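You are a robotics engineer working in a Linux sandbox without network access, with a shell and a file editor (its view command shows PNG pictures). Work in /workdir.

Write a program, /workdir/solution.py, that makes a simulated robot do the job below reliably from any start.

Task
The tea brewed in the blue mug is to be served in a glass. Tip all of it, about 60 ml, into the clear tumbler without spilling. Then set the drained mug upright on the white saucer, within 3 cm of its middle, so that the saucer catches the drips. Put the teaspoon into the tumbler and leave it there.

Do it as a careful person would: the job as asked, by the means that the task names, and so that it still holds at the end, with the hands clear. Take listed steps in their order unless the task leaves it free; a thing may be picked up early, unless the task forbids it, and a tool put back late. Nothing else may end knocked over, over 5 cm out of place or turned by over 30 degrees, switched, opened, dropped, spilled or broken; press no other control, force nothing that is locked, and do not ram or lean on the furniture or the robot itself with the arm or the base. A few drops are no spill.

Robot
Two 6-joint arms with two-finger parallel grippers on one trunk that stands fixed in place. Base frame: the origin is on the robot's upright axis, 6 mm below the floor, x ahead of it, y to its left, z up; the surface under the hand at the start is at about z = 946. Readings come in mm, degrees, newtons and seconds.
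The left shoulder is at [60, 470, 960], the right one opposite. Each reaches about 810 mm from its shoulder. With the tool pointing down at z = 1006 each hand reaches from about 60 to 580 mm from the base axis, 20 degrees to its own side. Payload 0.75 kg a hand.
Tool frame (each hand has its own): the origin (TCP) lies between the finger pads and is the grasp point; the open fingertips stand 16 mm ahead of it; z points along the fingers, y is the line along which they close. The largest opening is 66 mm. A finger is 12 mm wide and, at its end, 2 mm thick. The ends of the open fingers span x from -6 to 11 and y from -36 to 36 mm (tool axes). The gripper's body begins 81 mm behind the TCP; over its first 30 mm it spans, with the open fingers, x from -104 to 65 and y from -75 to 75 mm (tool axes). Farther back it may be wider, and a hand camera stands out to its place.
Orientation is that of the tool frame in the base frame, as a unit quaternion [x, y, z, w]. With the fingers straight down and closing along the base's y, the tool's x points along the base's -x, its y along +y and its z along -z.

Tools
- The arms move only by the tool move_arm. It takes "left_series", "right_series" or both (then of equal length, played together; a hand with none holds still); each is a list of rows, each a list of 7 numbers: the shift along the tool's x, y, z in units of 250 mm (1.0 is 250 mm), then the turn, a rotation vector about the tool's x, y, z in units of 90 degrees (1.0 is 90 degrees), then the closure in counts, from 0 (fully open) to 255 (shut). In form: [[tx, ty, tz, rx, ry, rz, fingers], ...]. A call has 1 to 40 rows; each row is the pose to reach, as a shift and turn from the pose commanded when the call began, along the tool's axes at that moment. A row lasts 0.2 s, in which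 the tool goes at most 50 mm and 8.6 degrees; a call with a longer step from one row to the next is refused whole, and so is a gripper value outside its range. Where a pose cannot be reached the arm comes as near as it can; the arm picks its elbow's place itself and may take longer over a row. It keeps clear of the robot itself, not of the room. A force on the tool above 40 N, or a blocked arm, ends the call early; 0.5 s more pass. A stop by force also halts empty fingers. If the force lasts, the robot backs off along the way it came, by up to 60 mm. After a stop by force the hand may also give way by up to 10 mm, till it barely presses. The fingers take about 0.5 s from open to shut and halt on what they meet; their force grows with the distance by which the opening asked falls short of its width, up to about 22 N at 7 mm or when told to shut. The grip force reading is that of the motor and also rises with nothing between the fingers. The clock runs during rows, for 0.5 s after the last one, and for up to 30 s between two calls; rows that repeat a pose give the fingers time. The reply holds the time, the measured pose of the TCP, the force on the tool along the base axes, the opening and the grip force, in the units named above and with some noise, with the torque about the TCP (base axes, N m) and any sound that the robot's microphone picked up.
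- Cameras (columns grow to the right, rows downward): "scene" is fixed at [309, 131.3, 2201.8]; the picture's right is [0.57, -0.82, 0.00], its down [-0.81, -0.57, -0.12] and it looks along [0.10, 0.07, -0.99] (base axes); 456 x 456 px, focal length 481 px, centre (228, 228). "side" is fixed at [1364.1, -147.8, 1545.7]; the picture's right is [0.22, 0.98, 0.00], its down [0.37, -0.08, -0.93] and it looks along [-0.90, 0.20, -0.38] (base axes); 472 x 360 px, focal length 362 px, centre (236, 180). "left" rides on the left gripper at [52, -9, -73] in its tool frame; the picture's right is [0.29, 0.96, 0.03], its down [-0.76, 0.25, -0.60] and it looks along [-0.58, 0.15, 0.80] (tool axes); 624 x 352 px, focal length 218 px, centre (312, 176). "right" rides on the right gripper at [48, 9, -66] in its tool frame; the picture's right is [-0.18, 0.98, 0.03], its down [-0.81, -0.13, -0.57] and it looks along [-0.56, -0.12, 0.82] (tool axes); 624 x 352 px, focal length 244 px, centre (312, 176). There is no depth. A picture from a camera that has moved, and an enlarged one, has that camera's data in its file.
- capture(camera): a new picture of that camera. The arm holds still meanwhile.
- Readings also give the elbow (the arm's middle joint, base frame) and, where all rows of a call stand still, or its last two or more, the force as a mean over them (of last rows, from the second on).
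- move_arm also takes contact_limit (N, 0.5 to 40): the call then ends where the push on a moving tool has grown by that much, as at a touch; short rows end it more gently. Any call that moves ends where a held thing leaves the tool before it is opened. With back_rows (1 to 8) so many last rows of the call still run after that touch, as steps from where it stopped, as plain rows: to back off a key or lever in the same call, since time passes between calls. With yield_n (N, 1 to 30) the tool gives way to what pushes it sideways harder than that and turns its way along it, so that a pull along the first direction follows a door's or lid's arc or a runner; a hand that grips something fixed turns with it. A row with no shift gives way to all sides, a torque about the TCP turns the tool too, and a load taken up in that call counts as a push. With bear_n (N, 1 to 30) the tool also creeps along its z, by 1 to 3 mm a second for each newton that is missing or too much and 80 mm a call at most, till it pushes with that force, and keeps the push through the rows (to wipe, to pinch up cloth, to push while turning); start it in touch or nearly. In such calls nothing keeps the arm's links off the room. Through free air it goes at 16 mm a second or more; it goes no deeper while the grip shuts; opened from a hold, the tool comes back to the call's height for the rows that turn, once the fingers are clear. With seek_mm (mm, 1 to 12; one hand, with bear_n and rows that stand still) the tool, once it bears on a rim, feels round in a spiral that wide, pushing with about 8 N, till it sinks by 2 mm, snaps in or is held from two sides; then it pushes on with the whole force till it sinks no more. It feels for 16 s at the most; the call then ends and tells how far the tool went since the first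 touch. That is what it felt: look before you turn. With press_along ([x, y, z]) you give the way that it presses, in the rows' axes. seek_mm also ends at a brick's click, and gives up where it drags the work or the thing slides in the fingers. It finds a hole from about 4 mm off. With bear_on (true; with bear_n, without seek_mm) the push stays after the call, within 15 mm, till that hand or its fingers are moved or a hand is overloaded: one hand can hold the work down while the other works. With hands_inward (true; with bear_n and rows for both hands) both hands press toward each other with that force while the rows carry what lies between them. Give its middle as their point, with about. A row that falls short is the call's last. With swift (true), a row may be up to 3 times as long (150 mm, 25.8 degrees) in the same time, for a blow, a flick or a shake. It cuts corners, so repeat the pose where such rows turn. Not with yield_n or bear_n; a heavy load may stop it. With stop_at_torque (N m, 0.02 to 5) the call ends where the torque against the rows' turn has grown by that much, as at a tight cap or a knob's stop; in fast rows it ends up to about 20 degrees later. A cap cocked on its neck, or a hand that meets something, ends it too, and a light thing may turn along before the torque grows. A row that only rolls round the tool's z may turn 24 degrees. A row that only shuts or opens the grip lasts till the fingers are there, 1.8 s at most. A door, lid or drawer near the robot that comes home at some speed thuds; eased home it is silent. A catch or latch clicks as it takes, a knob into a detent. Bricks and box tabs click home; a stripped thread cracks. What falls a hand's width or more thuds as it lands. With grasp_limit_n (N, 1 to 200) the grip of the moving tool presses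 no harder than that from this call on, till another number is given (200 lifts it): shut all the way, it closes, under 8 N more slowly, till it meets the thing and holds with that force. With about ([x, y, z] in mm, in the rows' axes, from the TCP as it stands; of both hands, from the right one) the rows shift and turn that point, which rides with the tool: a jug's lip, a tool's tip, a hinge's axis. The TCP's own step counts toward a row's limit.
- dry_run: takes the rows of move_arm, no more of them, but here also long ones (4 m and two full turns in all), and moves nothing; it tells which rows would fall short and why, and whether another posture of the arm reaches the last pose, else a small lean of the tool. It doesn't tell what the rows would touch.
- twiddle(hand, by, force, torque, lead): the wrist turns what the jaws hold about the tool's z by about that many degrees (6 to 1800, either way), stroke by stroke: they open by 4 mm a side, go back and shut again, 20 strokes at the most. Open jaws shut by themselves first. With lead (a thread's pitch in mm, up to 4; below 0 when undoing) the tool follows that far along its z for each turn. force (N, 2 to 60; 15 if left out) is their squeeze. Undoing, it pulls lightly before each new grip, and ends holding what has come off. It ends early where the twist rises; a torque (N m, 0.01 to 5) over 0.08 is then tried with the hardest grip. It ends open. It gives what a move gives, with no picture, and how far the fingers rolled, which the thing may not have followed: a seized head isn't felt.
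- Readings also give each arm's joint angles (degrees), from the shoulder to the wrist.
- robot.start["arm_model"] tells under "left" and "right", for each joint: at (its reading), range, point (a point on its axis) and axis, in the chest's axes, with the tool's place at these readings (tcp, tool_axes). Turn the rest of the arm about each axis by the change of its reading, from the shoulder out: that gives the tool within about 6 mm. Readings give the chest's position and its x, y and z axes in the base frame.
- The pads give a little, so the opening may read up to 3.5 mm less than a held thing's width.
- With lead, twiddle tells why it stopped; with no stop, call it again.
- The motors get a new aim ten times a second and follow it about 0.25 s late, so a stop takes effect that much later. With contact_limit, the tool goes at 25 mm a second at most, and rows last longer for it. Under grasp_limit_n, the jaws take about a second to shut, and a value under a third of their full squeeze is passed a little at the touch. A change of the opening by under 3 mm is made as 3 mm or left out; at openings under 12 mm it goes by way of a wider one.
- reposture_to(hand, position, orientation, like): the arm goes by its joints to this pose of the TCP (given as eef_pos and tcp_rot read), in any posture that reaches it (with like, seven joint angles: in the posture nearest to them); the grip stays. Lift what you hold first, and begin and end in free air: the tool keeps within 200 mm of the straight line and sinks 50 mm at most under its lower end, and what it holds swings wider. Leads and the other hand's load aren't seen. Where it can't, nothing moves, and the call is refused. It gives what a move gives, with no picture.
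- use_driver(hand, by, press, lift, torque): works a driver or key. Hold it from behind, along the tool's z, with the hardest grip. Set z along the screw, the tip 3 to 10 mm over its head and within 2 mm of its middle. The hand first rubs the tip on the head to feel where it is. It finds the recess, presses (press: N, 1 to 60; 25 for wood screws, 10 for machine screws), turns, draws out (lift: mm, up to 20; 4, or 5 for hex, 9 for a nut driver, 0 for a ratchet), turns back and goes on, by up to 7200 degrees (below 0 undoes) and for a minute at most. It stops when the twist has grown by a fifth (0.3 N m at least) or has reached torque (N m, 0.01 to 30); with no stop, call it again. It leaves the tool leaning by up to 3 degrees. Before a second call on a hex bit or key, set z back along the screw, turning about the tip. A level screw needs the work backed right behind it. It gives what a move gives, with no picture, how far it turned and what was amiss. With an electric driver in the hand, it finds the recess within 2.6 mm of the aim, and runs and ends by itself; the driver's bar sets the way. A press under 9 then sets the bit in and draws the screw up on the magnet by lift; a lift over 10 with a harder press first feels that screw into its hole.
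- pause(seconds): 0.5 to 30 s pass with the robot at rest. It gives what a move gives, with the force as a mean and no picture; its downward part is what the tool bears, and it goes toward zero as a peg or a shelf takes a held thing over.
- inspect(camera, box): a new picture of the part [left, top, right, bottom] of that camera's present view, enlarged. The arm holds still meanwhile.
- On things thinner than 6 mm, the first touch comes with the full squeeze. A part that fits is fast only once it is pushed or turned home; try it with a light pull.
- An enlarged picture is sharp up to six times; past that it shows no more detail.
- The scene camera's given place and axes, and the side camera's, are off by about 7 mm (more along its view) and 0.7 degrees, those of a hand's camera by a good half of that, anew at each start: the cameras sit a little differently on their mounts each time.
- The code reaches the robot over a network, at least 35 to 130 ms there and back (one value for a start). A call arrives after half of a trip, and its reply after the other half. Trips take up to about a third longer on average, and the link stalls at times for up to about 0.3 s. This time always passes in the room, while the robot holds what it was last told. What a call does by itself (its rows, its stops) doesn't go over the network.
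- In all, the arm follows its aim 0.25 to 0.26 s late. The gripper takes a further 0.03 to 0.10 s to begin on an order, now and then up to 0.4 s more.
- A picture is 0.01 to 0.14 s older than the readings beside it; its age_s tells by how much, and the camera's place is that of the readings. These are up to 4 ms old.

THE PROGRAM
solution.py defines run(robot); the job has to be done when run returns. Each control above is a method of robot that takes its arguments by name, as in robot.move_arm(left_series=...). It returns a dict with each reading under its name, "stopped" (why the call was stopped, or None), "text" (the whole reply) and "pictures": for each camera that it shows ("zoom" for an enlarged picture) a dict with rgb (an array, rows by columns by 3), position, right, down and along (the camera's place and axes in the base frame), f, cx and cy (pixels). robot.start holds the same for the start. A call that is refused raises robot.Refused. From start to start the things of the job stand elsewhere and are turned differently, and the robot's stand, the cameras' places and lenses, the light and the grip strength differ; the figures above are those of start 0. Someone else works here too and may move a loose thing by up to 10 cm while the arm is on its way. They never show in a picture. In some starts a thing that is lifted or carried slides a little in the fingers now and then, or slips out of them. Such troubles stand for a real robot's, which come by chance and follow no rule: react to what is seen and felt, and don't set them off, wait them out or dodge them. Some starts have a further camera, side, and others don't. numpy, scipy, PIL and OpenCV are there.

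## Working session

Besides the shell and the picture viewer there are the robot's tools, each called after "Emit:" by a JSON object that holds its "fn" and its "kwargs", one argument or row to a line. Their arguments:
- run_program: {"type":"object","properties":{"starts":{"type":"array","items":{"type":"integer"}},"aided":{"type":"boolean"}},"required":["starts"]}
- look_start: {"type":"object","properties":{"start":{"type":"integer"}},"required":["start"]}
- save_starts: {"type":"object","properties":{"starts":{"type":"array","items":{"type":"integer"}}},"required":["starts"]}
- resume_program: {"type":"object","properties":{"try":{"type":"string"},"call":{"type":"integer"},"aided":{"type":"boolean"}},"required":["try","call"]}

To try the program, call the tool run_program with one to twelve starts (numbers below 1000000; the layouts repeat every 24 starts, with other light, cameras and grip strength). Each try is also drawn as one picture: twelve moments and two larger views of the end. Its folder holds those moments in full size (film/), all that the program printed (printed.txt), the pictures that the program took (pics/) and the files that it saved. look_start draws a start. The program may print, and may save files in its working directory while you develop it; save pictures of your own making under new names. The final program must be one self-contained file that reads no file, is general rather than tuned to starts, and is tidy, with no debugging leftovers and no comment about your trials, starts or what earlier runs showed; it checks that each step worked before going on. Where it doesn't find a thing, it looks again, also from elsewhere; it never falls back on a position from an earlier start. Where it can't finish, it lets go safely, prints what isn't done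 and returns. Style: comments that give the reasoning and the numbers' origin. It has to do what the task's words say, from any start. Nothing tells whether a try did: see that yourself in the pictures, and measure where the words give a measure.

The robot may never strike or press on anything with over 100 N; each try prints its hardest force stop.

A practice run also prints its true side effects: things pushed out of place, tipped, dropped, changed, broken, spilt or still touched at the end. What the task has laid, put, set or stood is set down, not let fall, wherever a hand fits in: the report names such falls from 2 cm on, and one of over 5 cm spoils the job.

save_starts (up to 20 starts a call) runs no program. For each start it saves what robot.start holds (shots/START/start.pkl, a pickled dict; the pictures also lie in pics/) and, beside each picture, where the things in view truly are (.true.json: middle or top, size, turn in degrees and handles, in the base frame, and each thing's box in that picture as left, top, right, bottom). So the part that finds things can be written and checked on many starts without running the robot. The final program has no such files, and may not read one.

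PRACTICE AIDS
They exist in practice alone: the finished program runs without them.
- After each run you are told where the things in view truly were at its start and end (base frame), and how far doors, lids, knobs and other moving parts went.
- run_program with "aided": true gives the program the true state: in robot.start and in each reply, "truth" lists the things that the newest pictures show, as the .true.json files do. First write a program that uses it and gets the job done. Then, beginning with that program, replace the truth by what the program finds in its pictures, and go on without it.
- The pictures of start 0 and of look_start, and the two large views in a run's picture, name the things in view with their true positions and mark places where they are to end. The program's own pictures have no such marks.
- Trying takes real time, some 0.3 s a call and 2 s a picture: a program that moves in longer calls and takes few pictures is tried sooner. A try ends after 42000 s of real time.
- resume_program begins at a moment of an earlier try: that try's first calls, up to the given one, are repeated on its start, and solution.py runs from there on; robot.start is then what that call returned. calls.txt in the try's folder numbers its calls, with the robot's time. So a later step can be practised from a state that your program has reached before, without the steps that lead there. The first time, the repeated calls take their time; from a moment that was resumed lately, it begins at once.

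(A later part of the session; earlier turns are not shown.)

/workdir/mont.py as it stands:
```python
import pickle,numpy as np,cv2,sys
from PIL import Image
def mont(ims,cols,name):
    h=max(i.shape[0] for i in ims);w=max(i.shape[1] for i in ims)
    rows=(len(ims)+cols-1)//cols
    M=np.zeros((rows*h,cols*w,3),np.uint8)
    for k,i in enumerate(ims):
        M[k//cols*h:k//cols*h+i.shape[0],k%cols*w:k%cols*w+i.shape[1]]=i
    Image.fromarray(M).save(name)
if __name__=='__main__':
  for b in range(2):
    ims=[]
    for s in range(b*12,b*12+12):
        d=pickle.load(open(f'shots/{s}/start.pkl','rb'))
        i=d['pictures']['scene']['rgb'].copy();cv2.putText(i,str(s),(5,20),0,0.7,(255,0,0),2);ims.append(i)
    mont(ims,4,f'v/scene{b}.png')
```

```bash
cd /workdir && ls runs | tr '\n' ' '; echo; cut -c1-170 runs/016_start14/log.txt | head -170
```

```text
003_start0 004_start3 005_start3 005_start5 006_start2 006_start3 007_start8 008_start1 008_start13 008_start14 008_start17 008_start18 008_start19 008_start20 008_start22 008_start28 008_start4 008_start7 008_start9 009_start14 010_start14 010_start6 011_start14 011_start22 012_start14 012_start3 013_start3 013_start4 014_start14 014_start38 015_start10 015_start22 015_start38 016_start11 016_start14 016_start4 016_start6 017_start11 017_start18 017_start35 018_start10 018_start11 018_start35 018_start5 019_start11 019_start22 
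[  0    0.0]    TRUTH blue mug [613, 249, 994] -80 0 [947, 1042] [[622, 196, 1002]]
[  0    0.0]    TRUTH tumbler [640, 437, 993] -108 0 [947, 1039] 
[  0    0.0]    TRUTH saucer [468, 30, 957] 11 0 [947, 967] 
[  0    0.0]    TRUTH teaspoon [423, 515, 954] 69 0 [947, 961] [[416, 497, 953]]
[  0    0.0] == survey
[  2    0.0]   fit 1 find.examine v1.00 s0.69 blue [-0.1 -0.1 0.1 0 0 0.8]
[  3    0.0]   fit 2 find.examine v1.00 s0.98 blue [-0.4 0 -2.4 0 0 -0.5]
[  3    0.0] find mug ('[607.6 265.2 940.0]', '-80.7', 'above', '-2.4')
[  4    0.0]   fit 3 find.examine v1.00 s0.96 dark [-1.4 1.3 -3.6 0 0 0.0]
[  4    0.0] find glass ('[639.1 434.5 940.0]', '0.0', 'above', '-3.6')
[  5    0.0]   fit 4 find.examine v1.00 s1.00 pale [-0.8 -0.3 -1.1 0 0 0]
[  5    0.0] find saucer ('[464.8 28.9 940.0]', '0', 'above', '-1.1')
[  6    0.0]   fit 5 find.examine v1.00 s0.95 detail [-0.8 0.4 -1.2 0 0 0.5]
[  6    0.0] find spoon ('[423.4 513.5 940.0]', '68.5', 'above', '-1.2')
[  6    0.0] level 2.4 {'mug': '[607.1 265.3]', 'glass': '[638.7 435.0]', 'saucer': '[464.0 28.5]', 'spoon': '[422.5 514.1]'}
[  6    0.0] == survey
[  8    0.0]   fit 6 find.examine v1.00 s0.97 dark [-0.3 0.6 -1.2 0 0 0.0]
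[  8    0.0] find glass ('[638.7 435.0 940.0]', '0.0', 'above', '-1.2')
[  9    0.0]   fit 7 find.examine v1.00 s0.69 blue [0.3 -0.1 1.7 0 0 2.3]
[ 10    0.0]   fit 8 find.examine v1.00 s0.98 blue [-0.6 -0.1 -0.1 0 0 1.0]
[ 10    0.0] find mug ('[607.1 265.3 940.0]', '-80.7', 'above', '-0.1')
[ 10    0.0] best_hold 0.33 left 1 mug p[72 2 58] z[0 0.9 -0.44] x[0 -0.44 -0.9] serves=True
[ 10    0.0] == take
[ 11    4.6]  swing l at [552 186 1178] off [0.3 0.3 -1.7 0.2 0.3 0.3] q [-45 18 65 55 63 -65]
[ 12    6.1]  move l 5 at [553 183 1094] off [0.1 -1.4 -1.3 0.2 0.2 0.0] q [-45 18 80 64 55 -81] w 66.0 
[ 14    6.1]   fit 9 confirm.examine v1.00 s0.98 blue [-0.1 0 -0.2 0 0 0.0]
[ 14    6.1]   fit 10 take.sight v0.53 s0.62 blue [-4.5 0.7 1.2 1.7 1.5 1.8]
[ 14    6.1]   learn left d [-4.7 -11.4 -2.0 -1.7 -0.3 -1.3] res [-0.1 -0.1 -0.4 0 1.1 0.5] slip [0 0 0 0 0 0.0] sc 4.2
[ 15    7.4]  move l 3 at [552 184 1041] off [-1.4 0.3 -1.3 0.2 -0.2 0.2] q [-44 20 87 71 52 -91] w 66.0 
[ 17    7.4]   fit 11 confirm.examine v1.00 s0.98 blue [-0.1 0 -0.1 0 0 0.0]
[ 17    7.4]   fit 12 take.sight v0.75 s0.91 blue [-3.6 -2.2 0 -0.6 1.3 0.3]
[ 17    7.4]   learn left d [-1.5 -1.1 -0.7 0.3 -0.4 -0.2] res [0 -0.1 -0.1 -0.3 0.9 0.1] slip [0 0 0 0 0 0.0] sc 2.6
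[ 18    8.6]  move l 2 at [576 188 1014] off [-0.3 0.4 1.4 0.1 -0.5 0.7] q [-42 25 85 73 50 -93] w 66.0 
[ 20    8.6]   fit 13 confirm.examine v1.00 s0.98 blue [0 0 0 0 0 0]
[ 20    8.6]   fit 14 take.sight v0.86 s0.93 blue [-0.3 -0.4 -0.2 -0.4 1.2 -0.7]
[ 20    8.6]   learn left d [0.2 -0.1 -0.8 0.1 -0.2 0.2] res [-0.2 -0.1 0.1 -0.3 1.0 -0.6] slip [0 0 0 0 0 0.0] sc 1.9
[ 21    9.7]  move l 2 at [590 191 1006] off [0.3 1.0 -0.6 -0.2 -0.6 0.5] q [-40 27 83 73 48 -93] w 24.0 
[ 23    9.7]   fit 15 confirm.examine v1.00 s0.98 blue [0 0 0 0 0 0.0]
[ 23    9.7]   fit 16 take.sight v0.66 s0.91 blue [1.0 0 -0.6 -0.2 -0.3 1.9]
[ 23    9.7]   learn left d [-0.9 -0.1 -0.4 0.1 0 -0.3] res [0.3 0 -0.1 -0.1 -0.3 1.5] slip [0 0 0 0 0 0.0] sc 1.6
[ 24   10.7]  move l 1 at [594 191 1004] off [0.7 0.3 -0.8 -0.1 -0.6 0] q [-40 28 82 73 47 -93] w 24.0 
[ 25   12.2]  move l 5 at [616 194 992] off [-0.2 -0.1 -0.9 -0.4 -0.7 0.5] q [-38 31 78 73 46 -92] w 24.0 
[ 26   13.4]    TRUTH blue mug [613, 248, 994] -80 0 [947, 1042] [[623, 195, 1002]]
[ 26   13.4]  move l 3 at [621 194 996] off [0.2 -1.0 -1.8 -0.2 -0.7 0.2] q [-37 32 77 72 46 -90] w 16.0 T
[ 27   14.7]    TRUTH blue mug [613, 247, 994] -80 0 [947, 1042] [[623, 195, 1002]]
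[ 27   14.7]  open 0.0 9.6
[ 29   17.5]    TRUTH blue mug [613, 244, 1036] -78 9 [979, 1093] [[625, 192, 1049]]
[ 29   17.5]  move l 6 at [624 192 1042] off [2.3 -2.8 1.5 -1.5 -0.9 0.3] q [-37 30 72 66 48 -82] w 8.8 
[ 29   17.5]   held mug [621.9 189.8 1039.9] tilt 1.8 yaw -80.6 TRUE-BELIEF [1.8 0.2 2.1]
[ 30   17.5]    TRUTH blue mug [613, 243, 1036] -78 9 [979, 1093] [[625, 192, 1049]]
[ 30   17.5]   fit 17 take.check_hold v0.28 s0.95 blue [-0.4 0.1 -0.8 2.4 5.3 -2.2]
[ 30   17.5]   learn left d [0 0 0 0 0 0.0] res [-0.3 0 0.1 0 0.9 -0.3] slip [-0.1 0.2 -0.9 2.4 4.4 -2.0] sc 7.1
[ 30   17.5]   held mug [620.8 189.7 1040.6] tilt 5.3 yaw -81.8 TRUE-BELIEF [2.9 0.3 1.4]
[ 31   19.0]    TRUTH blue mug [622, 311, 1040] -81 4 [988, 1092] [[631, 259, 1050]]
[ 31   19.0]  move l 4 at [629 258 1043] off [0.6 2.6 1.1 -1.2 -0.7 0.7] q [-30 23 85 78 38 -90] w 8.8 
[ 31   19.0]   held mug [626.6 256.4 1041.1] tilt 1.4 yaw -84.3 TRUE-BELIEF [3.1 0.5 1.9]
[ 31   19.0] == pour
[ 32   19.9]    TRUTH blue mug [622, 309, 1040] -81 4 [988, 1092] [[630, 257, 1050]]
[ 32   19.9]  move l 1 at [628 256 1043] off [-0.3 0.2 1.3 -1.1 -0.8 0.3] q [-31 23 86 79 38 -90] w 8.8 
[ 32   19.9]   held mug [625.7 254.1 1041.3] tilt 1.3 yaw -84.7 TRUE-BELIEF [3.0 0.9 1.7]
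[ 33   19.9]   fit 18 sight_from_above.check_hold v0.28 s0.89 blue [-0.7 -0.1 -0.2 0.2 1.9 -0.6]
[ 33   19.9]   learn left d [0 0 0 0 0 0.0] res [-0.3 -0.1 -0.1 -0.1 0.5 -0.2] slip [-0.5 0.2 -1.1 2.7 5.8 -2.4] sc 7.2
[ 33   19.9]   held mug [625.6 254.0 1041.9] tilt 1.8 yaw -84.8 TRUE-BELIEF [3.1 1.0 1.1]
[ 34   19.9]   fit 19 pour.sight_from_above v0.89 s0.95 blue [-3.2 -2.1 1.7 -1.2 2.1 3.0]
[ 34   19.9]   learn left d [0.3 -0.1 0.6 -0.8 0 0.7] res [0 -0.1 1.6 0.1 0.2 1.2] slip [-1.3 -0.1 -0.8 1.8 7.8 -3.1] sc 4.3
[ 34   19.9]   held mug [626.5 253.5 1043.2] tilt 3.9 yaw -82.9 TRUE-BELIEF [2.2 1.4 -0.2]
[ 35   19.9]   fit 20 confirm.examine v1.00 s0.99 dark [-0.5 0.7 -2.8 0 0 0.0]
[ 36   23.8]    TRUTH blue mug [628, 340, 1089] -77 45 [1009, 1170] [[637, 307, 1131]]
[ 36   23.8]  move l 16 at [637 306 1125] off [-0.3 0.5 1.6 -0.3 -0.5 0.3] q [-17 12 83 15 20 -60] w 8.8 
[ 36   23.8]   held mug [634.3 303.8 1125.4] tilt 45.2 yaw -79.4 TRUE-BELIEF [1.4 1.2 -1.4]
[ 37   23.8]   fit 21 sight_from_above.check_hold v0.26 s1.00 blue [-0.3 -0.3 0 -0.2 0.2 -0.4]
[ 37   23.8]   learn left d [0 0.1 0 0.1 0 0] res [-0.1 -0.1 -0.1 -0.1 0.1 -0.1] slip [-1.5 -0.3 -0.7 1.7 7.9 -3.4] sc 7.3
[ 37   23.8]   held mug [634.5 303.9 1125.6] tilt 45.4 yaw -79.1 TRUE-BELIEF [1.2 1.1 -1.6]
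[ 38   23.8]   fit 22 pour.sight_from_above v0.84 s0.68 blue [-2.0 0 -2.8 0.4 1.3 0.1]
[ 38   23.8]   learn left d [-0.4 1.9 -1.9 0.5 0.1 0.2] res [-0.2 0.3 -1.7 0 0.4 0.3] slip [-1.7 -0.3 -0.6 1.4 8.7 -3.5] sc 4.8
[ 38   23.8]   held mug [634.2 305.9 1123.9] tilt 45.1 yaw -78.5 TRUE-BELIEF [1.4 -0.9 0.1]
[ 39   23.8]   fit 23 confirm.examine v1.00 s0.72 dark [-1.0 2.0 -4.8 0 0 0.0]
[ 40   25.6]    TRUTH blue mug [633, 350, 1099] -74 55 [1018, 1180] [[642, 325, 1146]]
[ 40   25.6]  move l 4 at [641 325 1137] off [1.3 -0.1 2.0 -0.4 -0.7 -0.2] q [-12 12 82 -12 19 -41] w 8.8 
[ 40   25.6]   held mug [639.4 323.1 1138.6] tilt 55.2 yaw -75.8 TRUE-BELIEF [1.3 -0.2 0.4]
[ 41   25.6]   fit 24 sight_from_above.check_hold v0.26 s1.00 blue [-0.1 -0.2 0 0 -0.6 -0.1]
[ 41   25.6]   learn left d [0 0 0 0 0 0] res [0 -0.1 -0.1 0 -0.1 0] slip [-1.7 -0.4 -0.5 1.4 8.3 -3.6] sc 5.3
[ 41   25.6]   held mug [639.6 323.0 1138.6] tilt 55.2 yaw -75.8 TRUE-BELIEF [1.1 -0.1 0.4]
[ 42   25.6]   fit 25 pour.sight_from_above v0.85 s0.69 blue [-1.9 0.2 -4.2 0.1 0.8 -0.1]
[ 42   25.6]   learn left d [-0.2 0.7 -2.0 0.2 0.2 0.1] res [-0.2 0.2 -2.7 -0.1 0.1 0.1] slip [-1.8 -0.4 -0.4 1.3 8.8 -3.6] sc 4.0
[ 42   25.6]   held mug [639.5 323.8 1136.6] tilt 55.1 yaw -75.2 TRUE-BELIEF [1.2 -0.8 2.4]
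[ 43   25.6]   fit 26 confirm.examine v1.00 s0.70 dark [-1.1 2.0 -5.0 0 0 0.0]
[ 44   34.4]    TRUTH blue mug [636, 381, 1123] -8 91 [1057, 1190] [[651, 388, 1175]]
[ 45   39.4]    TRUTH blue mug [642, 409, 1134] 47 110 [1057, 1211] [[658, 431, 1181]]
[ 45   39.4]  move l 62 at [656 430 1168] off [-2.0 0.4 4.9 1.1 -1.3 0.0] q [9 16 80 -88 42 -16] w 8.4 
[ 45   39.4]   held mug [655.0 430.4 1170.3] tilt 110.7 yaw 44.7 TRUE-BELIEF [1.7 -1.4 3.7]
[ 47   50.3]    TRUTH blue mug [622, 307, 1041] -86 2 [991, 1090] [[626, 254, 1050]]
[ 47   50.3]  move l 34 at [625 255 1043] off [-2.7 -1.5 2.4 -1.4 -0.4 0.0] q [-31 22 89 89 36 -98] w 8.4 
[ 47   50.3]   held mug [623.2 252.4 1042.5] tilt 1.5 yaw -85.0 TRUE-BELIEF [1.5 -0.4 0.5]
[ 48   54.9]    TRUTH blue mug [463, 11, 1037] -100 1 [987, 1086] [[453, -41, 1045]]
[ 48   54.9]  move l 20 at [453 -41 1040] off [-0.4 0.3 -0.3 -1.1 -0.1 0.1] q [-66 37 65 75 56 -87] w 8.4 
[ 48   54.9]   held mug [450.9 -43.1 1039.7] tilt 1.1 yaw -99.9 TRUE-BELIEF [0.8 0.1 -1.7]
[ 48   54.9] == stand_on_saucer
[ 49   54.9]    TRUTH blue mug [462, 11, 1037] -100 1 [987, 1086] [[453, -42, 1045]]
[ 49   54.9]   fit 27 sight_from_above.check_hold v0.27 s0.89 blue [-0.1 -0.1 -0.6 1.9 0.5 0.5]
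[ 49   54.9]   learn left d [0 0 0 0 0 0.0] res [0 -0.1 -0.3 0.2 0 0.1] slip [-2.0 -0.4 -0.8 2.9 9.3 -3.0] sc 9.2
[ 49   54.9]   held mug [450.6 -43.0 1040.0] tilt 1.3 yaw -101.6 TRUE-BELIEF [1.1 -1.0 -2.0]
[ 50   54.9]    TRUTH blue mug [462, 11, 1036] -100 1 [987, 1086] [[453, -42, 1045]]
[ 50   54.9]   fit 28 stand_on_saucer.sight_from_above v0.78 s0.97 blue [-0.8 0.4 1.2 0 1.0 0.6]
[ 50   54.9]   learn left d [-2.2 -0.3 0.8 -0.1 0.1 -0.1] res [0 0 1.4 0 0.1 0.3] slip [-2.2 -0.5 -0.7 2.6 10.1 -3.2] sc 4.7
[ 50   54.9]   held mug [448.4 -43.4 1041.1] tilt 1.9 yaw -101.3 TRUE-BELIEF [3.3 -0.6 -3.1]
[ 50   54.9] == set_down
[ 51   56.2]    TRUTH blue mug [464, 13, 1007] -99 1 [959, 1055] [[455, -40, 1016]]
[ 51   56.2]  move l 3 at [453 -40 1012] off [-0.9 1.4 -1.6 -0.9 0.4 -0.1] q [-66 39 67 79 57 -93] w 8.4 
[ 52   57.2]    TRUTH blue mug [464, 10, 1004] -99 1 [956, 1053] [[456, -42, 1013]]
[ 52   57.2]  move l 2 at [454 -42 1009] off [0 -0.9 -0.2 -1.2 0.1 0.1] q [-66 40 66 80 57 -94] w 8.4 T
[ 53   58.2]    TRUTH blue mug [464, 12, 1001] -99 0 [953, 1049] [[455, -41, 1009]]
[ 53   58.2]  move l 2 at [453 -41 1005] off [-0.4 0.9 -0.4 -0.8 -0.3 0.1] q [-66 40 67 81 57 -95] w 8.4 T
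[ 54   59.1]  move l 2 at [454 -41 1005] off [-0.2 0.6 3.4 -1.0 -0.6 0] q [-66 40 67 82 57 -95] w 8.4 T
[ 55   60.5]    TRUTH blue mug [465, 11, 1000] -99 0 [953, 1048] [[456, -42, 1008]]
[ 55   60.5]  move l 4 at [454 -42 1004] off [0.2 -0.3 7.0 -1.0 -1.1 -0.1] q [-66 40 67 82 57 -96] w 8.4 T
[ 55   60.5] == let_go
[ 56   61.9]    TRUTH blue mug [465, 10, 1001] -104 1 [952, 1049] [[452, -42, 1007]]
[ 56   61.9]  move l 4 at [450 -42 1003] off [1.0 -0.8 5.0 -0.1 -1.0 -0.3] q [-66 40 68 84 58 -98] w 8.8 T
[ 57   63.8]    TRUTH blue mug [466, 11, 1000] -104 0 [953, 1048] [[452, -40, 1008]]
[ 57   63.8]  open 12.3 12.8
[ 58   65.4]  open 18.0 18.0
[ 59   67.2]    TRUTH blue mug [464, 10, 1000] -109 0 [953, 1048] [[447, -41, 1008]]
[ 59   67.2]  move l 6 at [406 -36 1006] off [-0.5 -0.3 -7.7 0.7 0 -0.2] q [-71 35 76 85 61 -101] w 18.0 
[ 60   69.9]  move l 11 at [367 -14 1178] off [-0.8 -1.8 -2.3 -0.2 -0.5 -0.2] q [-74 22 65 73 69 -76] w 18.0 
[ 61   71.2]  move l 1 at [367 -13 1180] off [-1.0 -0.5 0.1 -0.6 -0.5 -0.1] q [-74 22 65 73 69 -76] w 66.0 
[ 62   73.4]  swing l at [299 470 1158] off [-0.8 0.7 0.6 0.2 -0.6 0.4] q [1 -18 89 -1 110 3]
[ 62   73.4] == survey
[ 64   73.4]   fit 29 find.examine v1.00 s0.91 detail [1.6 -1.0 5.7 0 0 0.7]
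[ 64   73.4] find spoon ('[422.3 514.5 940.0]', '68.7', 'above', '5.7')
[ 65   73.4]   fit 30 find.examine v1.00 s0.94 dark [-0.4 0.7 -1.5 0 0 0.0]
[ 65   73.4] find glass ('[638.7 435.0 940.0]', '0.0', 'above', '-1.5')
[ 65   73.4] best_hold 1.7 left 1 spoon p[-37 0 16] z[0.24 0 -0.97] x[-0.97 0 -0.24] serves=True
[ 65   73.4] == take
[ 66   76.3]  swing l at [406 469 1177] off [1.1 -0.7 -2.9 0.1 0.7 -0.3] q [-7 1 66 13 111 -68]
[ 67   78.1]  move l 6 at [403 471 1077] off [-2.1 0.9 1.4 0 0.7 -0.1] q [-7 -4 92 12 91 -73] w 66.0 
[ 69   78.1]   fit 31 confirm.examine v1.00 s0.94 detail [-0.5 0.7 -1.9 0 0 -0.2]
[ 69   78.1]   fit 32 take.sight v0.94 s0.91 detail [-1.9 -7.2 8.4 0.6 -0.6 1.3]
[ 69   78.1]   learn left d [3.6 -0.2 -1.9 -0.2 -0.3 -1.3] res [-0.1 -0.3 0.2 0.3 -0.9 0.0] slip [-2.3 -0.6 -0.8 2.5 10.1 -3.3] sc 3.8
[ 70   79.4]  move l 3 at [406 470 1025] off [0.9 0.5 -2.0 0.1 1.2 0.1] q [-7 -3 100 12 83 -76] w 66.0 
[ 72   79.4]   fit 33 confirm.examine v0.67 s0.92 detail [-2.1 1.2 -5.4 0 0 -1.0]
[ 72   79.4]   fit 34 take.sight v1.00 s0.83 detail [-0.4 0.1 0.8 0.4 -0.9 -0.1]
[ 72   79.4]   learn left d [0.7 0.9 0 -0.1 0.2 0] res [0 -0.1 -0.2 0.3 -0.7 -0.1] slip [-2.3 -0.6 -0.9 2.5 10.1 -3.3] sc 2.1
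[ 73   80.6]  move l 2 at [403 471 1000] off [-1.7 0.9 -0.4 -0.1 0.8 0] q [-7 -3 105 12 77 -78] w 66.0 
[ 75   80.6]   fit 35 confirm.examine v0.69 s0.92 detail [-2.4 1.5 -6.3 0 0 -0.9]
[ 75   80.6]   fit 36 take.sight v1.00 s0.80 detail [-0.6 -3.0 4.5 -2.9 0.4 0.8]
[ 75   80.6]   learn left d [0.2 0.7 -2.3 0.4 0 -0.3] res [-0.3 -2.0 2.6 -2.4 0.4 0.5] slip [-2.3 -0.6 -0.8 2.5 10.2 -3.3] sc 1.6
[ 76   81.7]  move l 2 at [405 474 984] off [-1.0 1.2 -1.2 0.3 1.0 -0.1] q [-6 -3 107 13 75 -78] w 26.0 
[ 77   82.5]  move l 1 at [406 474 984] off [0.1 0.9 -1.6 0.1 0.6 -0.1] q [-6 -3 107 12 74 -78] w 26.0 
[ 78   83.2]  move l 1 at [407 472 986] off [0.3 -1.0 0.7 0.1 0.2 0] q [-7 -3 107 13 74 -78] w 26.0 
[ 80   83.2]   fit 37 confirm.examine v0.70 s0.91 detail [-2.1 1.2 -5.4 0 0 -0.9]
[ 80   83.2]   fit 38 take.sight v0.87 s0.74 detail [-0.1 -1.6 3.5 -1.6 0.3 0.7]
[ 80   83.2]   learn left d [-0.1 0.7 -0.9 0.1 0 -0.2] res [-0.1 -1.5 1.8 -1.5 0.3 0.5] slip [-2.3 -0.6 -0.8 2.5 10.3 -3.4] sc 1.4
[ 81   84.3]  move l 2 at [408 481 968] off [-0.8 1.2 0.1 0.1 0.3 0.2] q [-5 -2 109 13 71 -78] w 26.0 
[ 82   85.3]  move l 2 at [409 480 963] off [0.1 0.4 -1.3 0 0.4 0.1] q [-5 -1 109 13 70 -78] w 26.0 T
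[ 83   86.3]  move l 2 at [410 479 961] off [0.7 -0.5 0.4 0 0.4 -0.2] q [-5 -1 109 13 70 -78] w 26.0 T
[ 84   87.3]  move l 2 at [409 479 955] off [0.1 -1.3 -1.4 0 0.4 -0.1] q [-5 -1 110 13 69 -79] w 26.0 T
[ 85   88.2]  move l 2 at [410 479 953] off [0.8 -1.1 0.7 0 0.4 -0.3] q [-5 0 110 13 69 -78] w 25.6 T
[ 86   89.3]  move l 3 at [410 479 953] off [1.2 -1.2 4.8 0.1 -0.3 -0.4] q [-5 -1 111 13 68 -79] w 26.8 T
[ 87   90.7]  move l 4 at [410 479 953] off [1.3 -1.2 8.6 0.1 -0.8 -0.4] q [-6 -1 111 13 67 -79] w 27.2 T
[ 88   91.5]    TRUTH teaspoon [422, 517, 954] 68 0 [947, 961] [[415, 499, 953]]
[ 88   91.5] STOPPED move_arm stopped in row 1 (left hand): the force on the tool passed its limit at 48 N (the readings are from after the stop); the commanded pose is n
[ 88   91.5]  open 0.0 12.0
[ 90   94.4]    TRUTH teaspoon [422, 518, 1009] 69 1 [1001, 1017] [[415, 500, 1008]]
[ 90   94.4]  move l 6 at [407 482 1008] off [0.8 0.8 9.4 -0.1 -1.0 0.2] q [-5 -5 105 13 77 -77] w 7.6 
[ 90   94.4]   held spoon [420.8 516.4 999.3] tilt 1.5 yaw 68.7 TRUE-BELIEF [-0.2 -0.4 2.7]
[ 91   94.4]   fit 39 take.check_hold v0.15 s1.00 detail [-1.6 -0.2 -0.7 -0.1 1.8 -0.8]
[ 91   94.4]   learn left d [0 0 0 0 0 0.0] res [0 -0.1 -0.2 -0.2 1.2 -0.2] slip [-1.6 -0.1 -0.5 0.1 0.6 -0.6] sc 3.0
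[ 91   94.4]   held spoon [421.1 517.7 999.8] tilt 1.4 yaw 69.3 TRUE-BELIEF [-0.4 -1.7 2.2]
[ 92  100.1]    TRUTH teaspoon [648, 429, 1154] 144 83 [1083, 1224] [[650, 427, 1173]]
```

```bash
cd /workdir && cat t6.py t6.sh devv.py; nproc; ls shots/3 shots/3/pics; cat shots/3/pics/*scene*.true.json | head -c 2500
```

```text
from devv import *
G=load(1,2,3,4,5);globals().update(G)
class R:
    def __init__(s,n): s.start=pickle.load(open(f'shots/{n}/start.pkl','rb'))
def desc(h):
    t=h.grip.entry
    return f"{h.arm.side[0]}{h.branch:+d} z=({t[0,2]:.2f},{t[1,2]:.2f},{t[2,2]:.2f}){'' if h.grip.serves else ' X'}"
for n in map(int,sys.argv[2:]):
    r=R(n);arms=[Arm(r,k) for k in('left','right')];T=Table(r,arms);tr=truth(n)
    for k in NM:
        P=tpose(G,tr,k);P[2,3]=TABLE;T.places[k]=P
    T.chart();PL=Planner(T,arms);t0=time.time();s=f'{n} o{len(T.others)}'
    name=sys.argv[1]
    goals=[pouring(T.places['glass']),onto_saucer(T.places['saucer'])] if name=='mug' else [into_glass(T.places['glass'])]
    if name=='spoon': T.places['mug']=standing(T.places['saucer'][:3,3],-90)
    for it in range(4):
        c,h=PL.best_hold(name,T.places[name],goals);up=lambda h:PL.lift_off(h,as_gripped(h.grip,T.places[name]))[2]
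        if h:
            s+=f' | {desc(h)} {c:.2f}';here=up(h);s+=f' d{apart(here,as_gripped(h.grip,T.places[name])):.0f}'
            while goals:
                c,way,path=PL.onward(h,here,goals)
                if not way: break
                s+=f' >{len(way)} {c:.2f}';here=path[0];goals=goals[1:]
            if not goals: break
        g=PL.better_places(name,goals)
        if not h:
            c,h=PL.best_hold(name,T.places[name],[g],False)
            if not h: s+=' NO HOLD';break
            s+=f' | {desc(h)} {c:.2f}';here=up(h);s+=f' d{apart(here,as_gripped(h.grip,T.places[name])):.0f}'
        c,way,path=PL.onward(h,here,[g])
        if not way: s+=' NO ASIDE';break
        T.places[name]=path[-1];s+=f' ASIDE {path[-1][:2,3].round()} {bearing(path[-1][:3,0]):.0f} {c:.2f}'
    print(s,f'{time.time()-t0:.1f}s',flush=True)
#!/bin/bash
cd /workdir; OMP_NUM_THREADS=1 python3 t6.py $1 `seq 0 11` > /tmp/a.txt 2>&1 & OMP_NUM_THREADS=1 python3 t6.py $1 `seq 12 23` > /tmp/b.txt 2>&1; wait; cat /tmp/a.txt /tmp/b.txt
import pickle,glob,json,time,sys
from mont import mont
def load(*parts):
    g={};exec(compile(''.join(open(f).read() for p in parts for f in glob.glob(f'src/p{p}_*.py')),'cat','exec'),g);return g
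def overlay(view,outline,pose,k=1,col=(255,0,0),im=None):
    import cv2,numpy as np
    if im is None:
        im=(255*(view.rgb/255.)**.75).astype('u1');im[view.hidden>0,1]+=30;im=cv2.resize(im,None,fx=k,fy=k,interpolation=cv2.INTER_CUBIC)
    for u,v in view.trace(outline,pose)[1]:
        if abs(u)<3000 and abs(v)<3000: cv2.circle(im,(int(round((u+.5)*k-.5)),int(round((v+.5)*k-.5))),1,col,-1)
    return im
NM={'mug':'blue mug','glass':'tumbler','saucer':'saucer','spoon':'teaspoon'}
def truth(s): return {t['name']:t for t in json.load(open(f'shots/{s}/pics/000_scene.true.json'))['things']}
def tpose(g,T,n):
    import numpy as np
    t=T[NM[n]];c=np.array(t['centre']);c[2]=t['foot_top_z'][0]
    if n=='mug': c-=19*g['heading'](t['yaw'])
    return g['standing'](c,t['yaw'])
def pic(path):
    import cv2
    d=json.load(open(path[:-4]+'.json'));d['rgb']=cv2.imread(path)[...,::-1].copy();return d
2
shots/3:
pics
start.pkl

shots/3/pics:
000_left.json
000_left.png
000_left.true.json
000_right.json
000_right.png
000_right.true.json
000_scene.json
000_scene.png
000_scene.true.json
000_side.json
000_side.png
000_side.true.json
{"time_s": 0.0, "things": [{"name": "blue mug", "centre": [598.0, 223.0, 993.0], "size": [116.0, 78.0, 95.0], "yaw": -79.0, "tilt": 0, "foot_top_z": [946.0, 1041.0], "handles": [[608.0, 171.0, 1001.0]], "box": [224, 166, 270, 207]}, {"name": "tumbler", "centre": [585.0, 419.0, 992.0], "size": [80.0, 78.0, 92.0], "yaw": 170.0, "tilt": 0, "foot_top_z": [946.0, 1038.0], "box": [150, 190, 186, 229]}, {"name": "saucer", "centre": [442.0, 167.0, 956.0], "size": [150.0, 148.0, 20.0], "yaw": 92.0, "tilt": 0, "foot_top_z": [946.0, 966.0], "box": [256, 212, 318, 273]}, {"name": "teaspoon", "centre": [569.0, 626.0, 953.0], "size": [140.0, 29.0, 14.0], "yaw": 167.0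, "tilt": 0, "foot_top_z": [946.0, 960.0], "handles": [[588.0, 622.0, 952.0]], "box": [85, 216, 97, 272]}, {"name": "bamboo trivet", "centre": [529.0, -150.0, 950.0], "size": [169.0, 169.0, 8.0], "yaw": -40.0, "tilt": 0, "foot_top_z": [946.0, 953.0], "box": [355, 136, 439, 218]}]}
```

```bash
cd /workdir && cut -c1-170 runs/016_start14/log.txt | tail -n +170; echo; cut -c1-170 runs/016_start6/log.txt | tail -n 40
```

```text
[ 92  100.1]    TRUTH teaspoon [648, 429, 1154] 144 83 [1083, 1224] [[650, 427, 1173]]
[ 92  100.1]  move l 25 at [645 432 1180] off [0.9 -0.5 4.4 -0.2 -0.2 -0.4] q [8 15 69 -53 48 -121] w 7.6 
[ 92  100.1]   held spoon [647.2 430 1140.4] tilt 82.3 yaw 150.2 TRUE-BELIEF [-0.6 -3.0 6.6]
[ 92  100.1] == put_in_glass
[ 93  100.8]    TRUTH teaspoon [649, 429, 1151] 147 82 [1081, 1221] [[652, 427, 1170]]
[ 93  100.8]  move l 1 at [646 432 1177] off [2.3 -0.1 1.9 -0.4 0.1 -0.1] q [8 15 69 -53 48 -121] w 7.6 
[ 93  100.8]   held spoon [648.4 430.3 1137.9] tilt 82.1 yaw 152.8 TRUE-BELIEF [-0.7 -3.2 6.1]
[ 94  100.8]   fit 40 put_in_glass.check_hold v0.16 s0.56 detail [1.2 0 -0.1 -0.8 0.1 -0.4]
[ 94  100.8]   fit 40 put_in_glass.check_hold v0.75 s0.28 detail [1.9 2.3 -2.3 -2.1 -2.2 5.5]
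[ 94  100.8]   learn left d [0 0 0 0 0 0.0] res [0.2 0 -0.1 -0.4 0.3 -0.2] slip [-0.6 0 -0.5 -0.4 0.5 -0.8] sc 7.6
[ 94  100.8]   held spoon [648.5 429.8 1138.8] tilt 82.0 yaw 155.2 TRUE-BELIEF [-0.8 -2.8 5.2]
[ 95  100.8]    TRUTH teaspoon [649, 429, 1150] 146 82 [1080, 1221] [[652, 428, 1170]]
[ 96  100.8]   fit 41 confirm.examine v0.88 s0.96 dark [-0.3 0.4 -1.6 0 0 0.0]
[ 96  100.8]   fit 42 put_in_glass.sight v0.00 s0.00 dark [0 0 0 0 0 0.0]
[ 97  102.1]    TRUTH teaspoon [646, 429, 1149] 146 82 [1079, 1219] [[648, 428, 1168]]
[ 97  102.1]  move l 1 at [642 432 1175] off [-1.0 0 0.5 -0.5 0.6 -0.2] q [8 14 70 -53 48 -121] w 7.6 
[ 97  102.1]   held spoon [644.8 430.4 1136.5] tilt 81.7 yaw 154.7 TRUE-BELIEF [-0.1 -3.4 5.5]
[ 98  103.6]    TRUTH teaspoon [646, 429, 1115] 149 82 [1044, 1185] [[649, 427, 1134]]
[ 98  103.6]  move l 4 at [642 432 1141] off [-1.3 -0.6 1.2 -0.7 0.7 -0.3] q [8 14 77 -59 44 -113] w 7.6 
[ 98  103.6]   held spoon [644.5 429.6 1102.2] tilt 81.7 yaw 156.1 TRUE-BELIEF [0.2 -2.5 5.8]
[ 99  103.6]    TRUTH teaspoon [646, 429, 1114] 148 82 [1044, 1184] [[649, 427, 1134]]
[ 99  103.6]   fit 43 put_in_glass.check_hold v0.15 s0.82 detail [-0.8 -0.1 -0.4 -0.2 1.0 -0.5]
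[ 99  103.6]   learn left d [0 0 0 0 0 0.0] res [-0.1 -0.1 -0.2 0 0.5 0] slip [-1.3 0 -0.7 -0.5 0.9 -1.3] sc 7.8
[ 99  103.6]   held spoon [644.1 429.4 1101.7] tilt 82.2 yaw 160.2 TRUE-BELIEF [0.5 -2.4 5.3]
[101  103.6]   fit 44 confirm.examine v0.85 s0.95 dark [0 -0.1 1.0 0 0 0.0]
[101  103.6]   fit 45 put_in_glass.sight v0.00 s0.00 dark [0 0 0 0 0 0.0]
[102  104.7]    TRUTH teaspoon [649, 431, 1118] 141 82 [1048, 1188] [[652, 429, 1137]]
[102  104.7]  move l 1 at [645 433 1144] off [1.5 1.1 4.0 -0.3 0.1 0] q [8 14 76 -58 44 -114] w 7.6 
[102  104.7]   held spoon [647.7 431.5 1105.1] tilt 82.1 yaw 152.3 TRUE-BELIEF [0 -2.5 5.9]
[103  108.4]    TRUTH teaspoon [651, 426, 1031] 148 70 [963, 1099] [[657, 422, 1049]]
[103  108.4]  move l 16 at [654 424 1058] off [-1.5 -1.3 1.8 -0.6 0.4 0.2] q [5 20 77 -46 43 -121] w 7.6 
[103  108.4]   held spoon [648.9 426.4 1018.9] tilt 70.0 yaw 152.2 TRUE-BELIEF [0.8 -2.3 5.1]
[103  108.4] == let_go
[104  110.4]    TRUTH teaspoon [651, 430, 1014] 152 54 [953, 1075] [[661, 424, 1029]]
[104  110.4]  open 26.0 25.6
[105  112.2]  move l 6 at [623 443 1084] off [1.6 1.1 0.1 -0.5 0.4 0.2] q [8 14 81 -47 47 -120] w 25.6 
[106  114.1]  move l 7 at [611 451 1178] off [2.0 1.2 -2.0 -0.6 0.3 -0.1] q [9 13 65 -39 61 -133] w 25.6 
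[107  115.4]  move l 1 at [607 450 1180] off [-2.0 0.5 -0.5 -0.5 0.5 -0.1] q [9 12 65 -39 62 -133] w 65.6 
[108  117.8]  swing l at [299 469 1158] off [-0.8 -0.6 0.6 -0.2 -0.6 0.4] q [1 -19 88 -2 112 1]
[108  117.8] END

[ 62   72.7]  move r 6 at [362 -633 1020] off [-0.5 -0.4 1.0 -0.3 -0.5 -0.2] q [-58 -5 125 65 71 -97] w 18.4 
[ 63   75.3]  move r 10 at [344 -640 1179] off [-1.4 1.0 -0.5 0 -0.4 0.1] q [-62 -13 101 60 89 -70] w 18.4 
[ 64   76.6]  move r 1 at [346 -643 1177] off [0.4 -1.9 -3.3 0.6 0.2 0.0] q [-62 -12 101 59 89 -70] w 66.0 
[ 65   79.2]  swing r at [259 -330 1230] off [3.7 1.9 -3.3 -0.1 0.6 0.2] q [33 -11 69 0 122 38]
[ 65   79.2] == survey
[ 67   79.2]   fit 29 find.examine v1.00 s0.97 dark [-0.3 0.4 0 0 0 0]
[ 67   79.2] find glass ('[484.7 -352.4 940.0]', '0', 'above', '0.0')
[ 68   79.2]   fit 30 find.examine v1.00 s0.94 detail [0.1 0 1.1 0 0 0.3]
[ 68   79.2] find spoon ('[364.8 -215.3 940.0]', '-171.7', 'above', '1.1')
[ 68   79.2] best_hold 2.23 right 1 spoon p[-33 0 16] z[0 0 -1.0] x[-1.0 0 0] serves=True
[ 68   79.2] == take
[ 69   83.6]  swing r at [330 -262 1177] off [0.9 0.8 -3.3 -0.5 0.5 -0.3] q [36 2 65 -1 112 -147]
[ 70   85.4]  move r 6 at [368 -234 1074] off [-1.3 -0.9 -2.6 -0.6 0.8 0.0] q [36 7 79 -1 94 -147] w 66.0 
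[ 72   85.4]   fit 31 confirm.examine v0.34 s0.81 detail [0.5 1.2 4.9 0 0 0.5]
[ 72   85.4]   fit 32 take.sight v0.85 s0.90 detail [2.8 0.1 5.1 1.6 -0.1 -0.1]
[ 72   85.4]   learn right d [3.7 2.8 0.9 0.3 -0.7 -0.1] res [0.2 0.1 0.8 1.9 -0.8 -0.3] slip [-0.1 1.6 -2.0 15.1 0.3 -3.1] sc 3.7
[ 73   86.8]  move r 3 at [386 -219 1027] off [-1.1 -0.3 -1.2 -0.6 0.4 -0.1] q [37 12 83 -1 86 -147] w 66.0 
[ 75   86.8]   fit 33 confirm.examine v0.00 s0.00 detail [0 0 0 0 0 0.0]
[ 75   86.8]   fit 34 take.sight v0.95 s0.90 detail [-2.0 0 -1.1 1.7 -1.1 -0.7]
[ 75   86.8]   learn right d [-0.1 0.8 -1.0 -0.3 0.2 0.2] res [0.7 0 1.4 1.4 -0.9 -0.5] slip [-0.1 1.6 -2.1 15.1 0.3 -3.2] sc 2.6
[ 76   88.0]  move r 2 at [397 -210 1000] off [-0.4 0.9 -1.2 -0.5 0.4 -0.1] q [36 15 83 0 82 -147] w 66.0 
[ 78   88.0]   fit 35 confirm.examine v0.00 s0.00 detail [0 0 0 0 0 0.0]
[ 78   88.0]   fit 36 take.sight v1.00 s0.92 detail [-1.1 0.3 -0.3 1.3 -0.1 0.1]
[ 78   88.0]   learn right d [0.1 0 0.8 -0.1 0 0] res [0 0.2 -0.2 1.2 -0.1 0.1] slip [-0.1 1.6 -2.0 15.1 0.3 -3.2] sc 1.6
[ 79   89.2]  move r 2 at [399 -210 985] off [1.0 0.5 -0.9 -0.4 0.5 -0.1] q [36 15 85 0 80 -147] w 26.0 
[ 81   89.2]   fit 37 confirm.examine v0.00 s0.00 detail [0 0 0 0 0 0.0]
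[ 81   89.2]   fit 38 take.sight v0.87 s0.88 detail [-0.2 -0.2 0.6 -0.3 -0.9 0]
[ 81   89.2]   learn right d [0.3 0.1 -0.2 0 0.1 0] res [0.1 -0.1 0.5 -0.3 -0.8 0] slip [-0.1 1.6 -2.0 15.1 0.3 -3.2] sc 1.4
[ 82   90.3]  move r 2 at [399 -211 968] off [0.9 -0.4 -0.5 -0.4 0.4 0] q [36 16 88 0 76 -147] w 26.0 
[ 83   91.3]  move r 2 at [399 -211 964] off [0.9 -0.3 -0.3 -0.4 0.4 0] q [36 16 89 0 75 -147] w 26.0 T
[ 84   92.3]  move r 2 at [398 -211 960] off [0.6 0 0.1 -0.3 0.2 0] q [36 16 89 0 74 -147] w 26.0 T
[ 85   93.3]  move r 2 at [397 -211 956] off [-0.2 0 0.4 -0.5 0.3 -0.1] q [36 16 90 0 74 -147] w 26.0 T
[ 86   94.2]  move r 2 at [397 -210 956] off [-0.3 0.2 3.6 -0.4 0.2 0] q [36 16 90 0 74 -147] w 25.6 T
[ 87   95.6]  move r 4 at [397 -210 955] off [-0.2 0.3 7.5 -0.1 -0.2 0] q [36 16 90 0 73 -147] w 25.2 T
[ 88   97.0]  open 0.0 7.2
[ 90  100.3]    TRUTH teaspoon [381, -221, 941] -172 5 [932, 949] [[400, -218, 940]]
[ 90  100.3] STOPPED move_arm stopped in row 6 (right hand): the held thing left the tool; the commanded pose is now the measured one
[ 90  100.3]  move r 6 at [399 -210 1001] off [0.8 0.4 0.4 0.2 -0.2 0.0] q [36 14 84 0 81 -147] w 0.0 
[ 90  100.3] TROUBLE in carry the right arm was stopped: stopped in row 6 (right hand): the held thing left the tool; the commanded pose is now the measured one
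[ 90  100.3] END
```

```bash
cd /workdir && ls runs/016_start14 runs/016_start14/film | tr '\n' ' ' | cut -c1-1500
```

```text
runs/016_start14: calls.txt f001.jpg f002.jpg f003.jpg f004.jpg f005.jpg f006.jpg f007.jpg f008.jpg f009.jpg f010.jpg f011.jpg f012.jpg f013.jpg f014.jpg f015.jpg f016.jpg f017.jpg f018.jpg f019.jpg f020.jpg f021.jpg f022.jpg f023.jpg f024.jpg f025.jpg f026.jpg f027.jpg f028.jpg f029.jpg f030.jpg f031.jpg f032.jpg f033.jpg f034.jpg f035.jpg f036.jpg f037.jpg f038.jpg f039.jpg f040.jpg f041.jpg f042.jpg f043.jpg f044.jpg f045.jpg film film.png h009.pkl h011.pkl h013.pkl h015.pkl h017.pkl h018.pkl h021.pkl h024.pkl h027.pkl h031.pkl h033.pkl h035.pkl h037.pkl h039.pkl h040.pkl h041.pkl h043.pkl h044.pkl log.txt pics printed.txt solution.py texts.pkl  runs/016_start14/film: 00_0s.png 01_2s.png 02_13s.png 03_24s.png 04_43s.png 05_56s.png 06_62s.png 07_73s.png 08_79s.png 09_91s.png 10_108s.png 11_118s.png 
```

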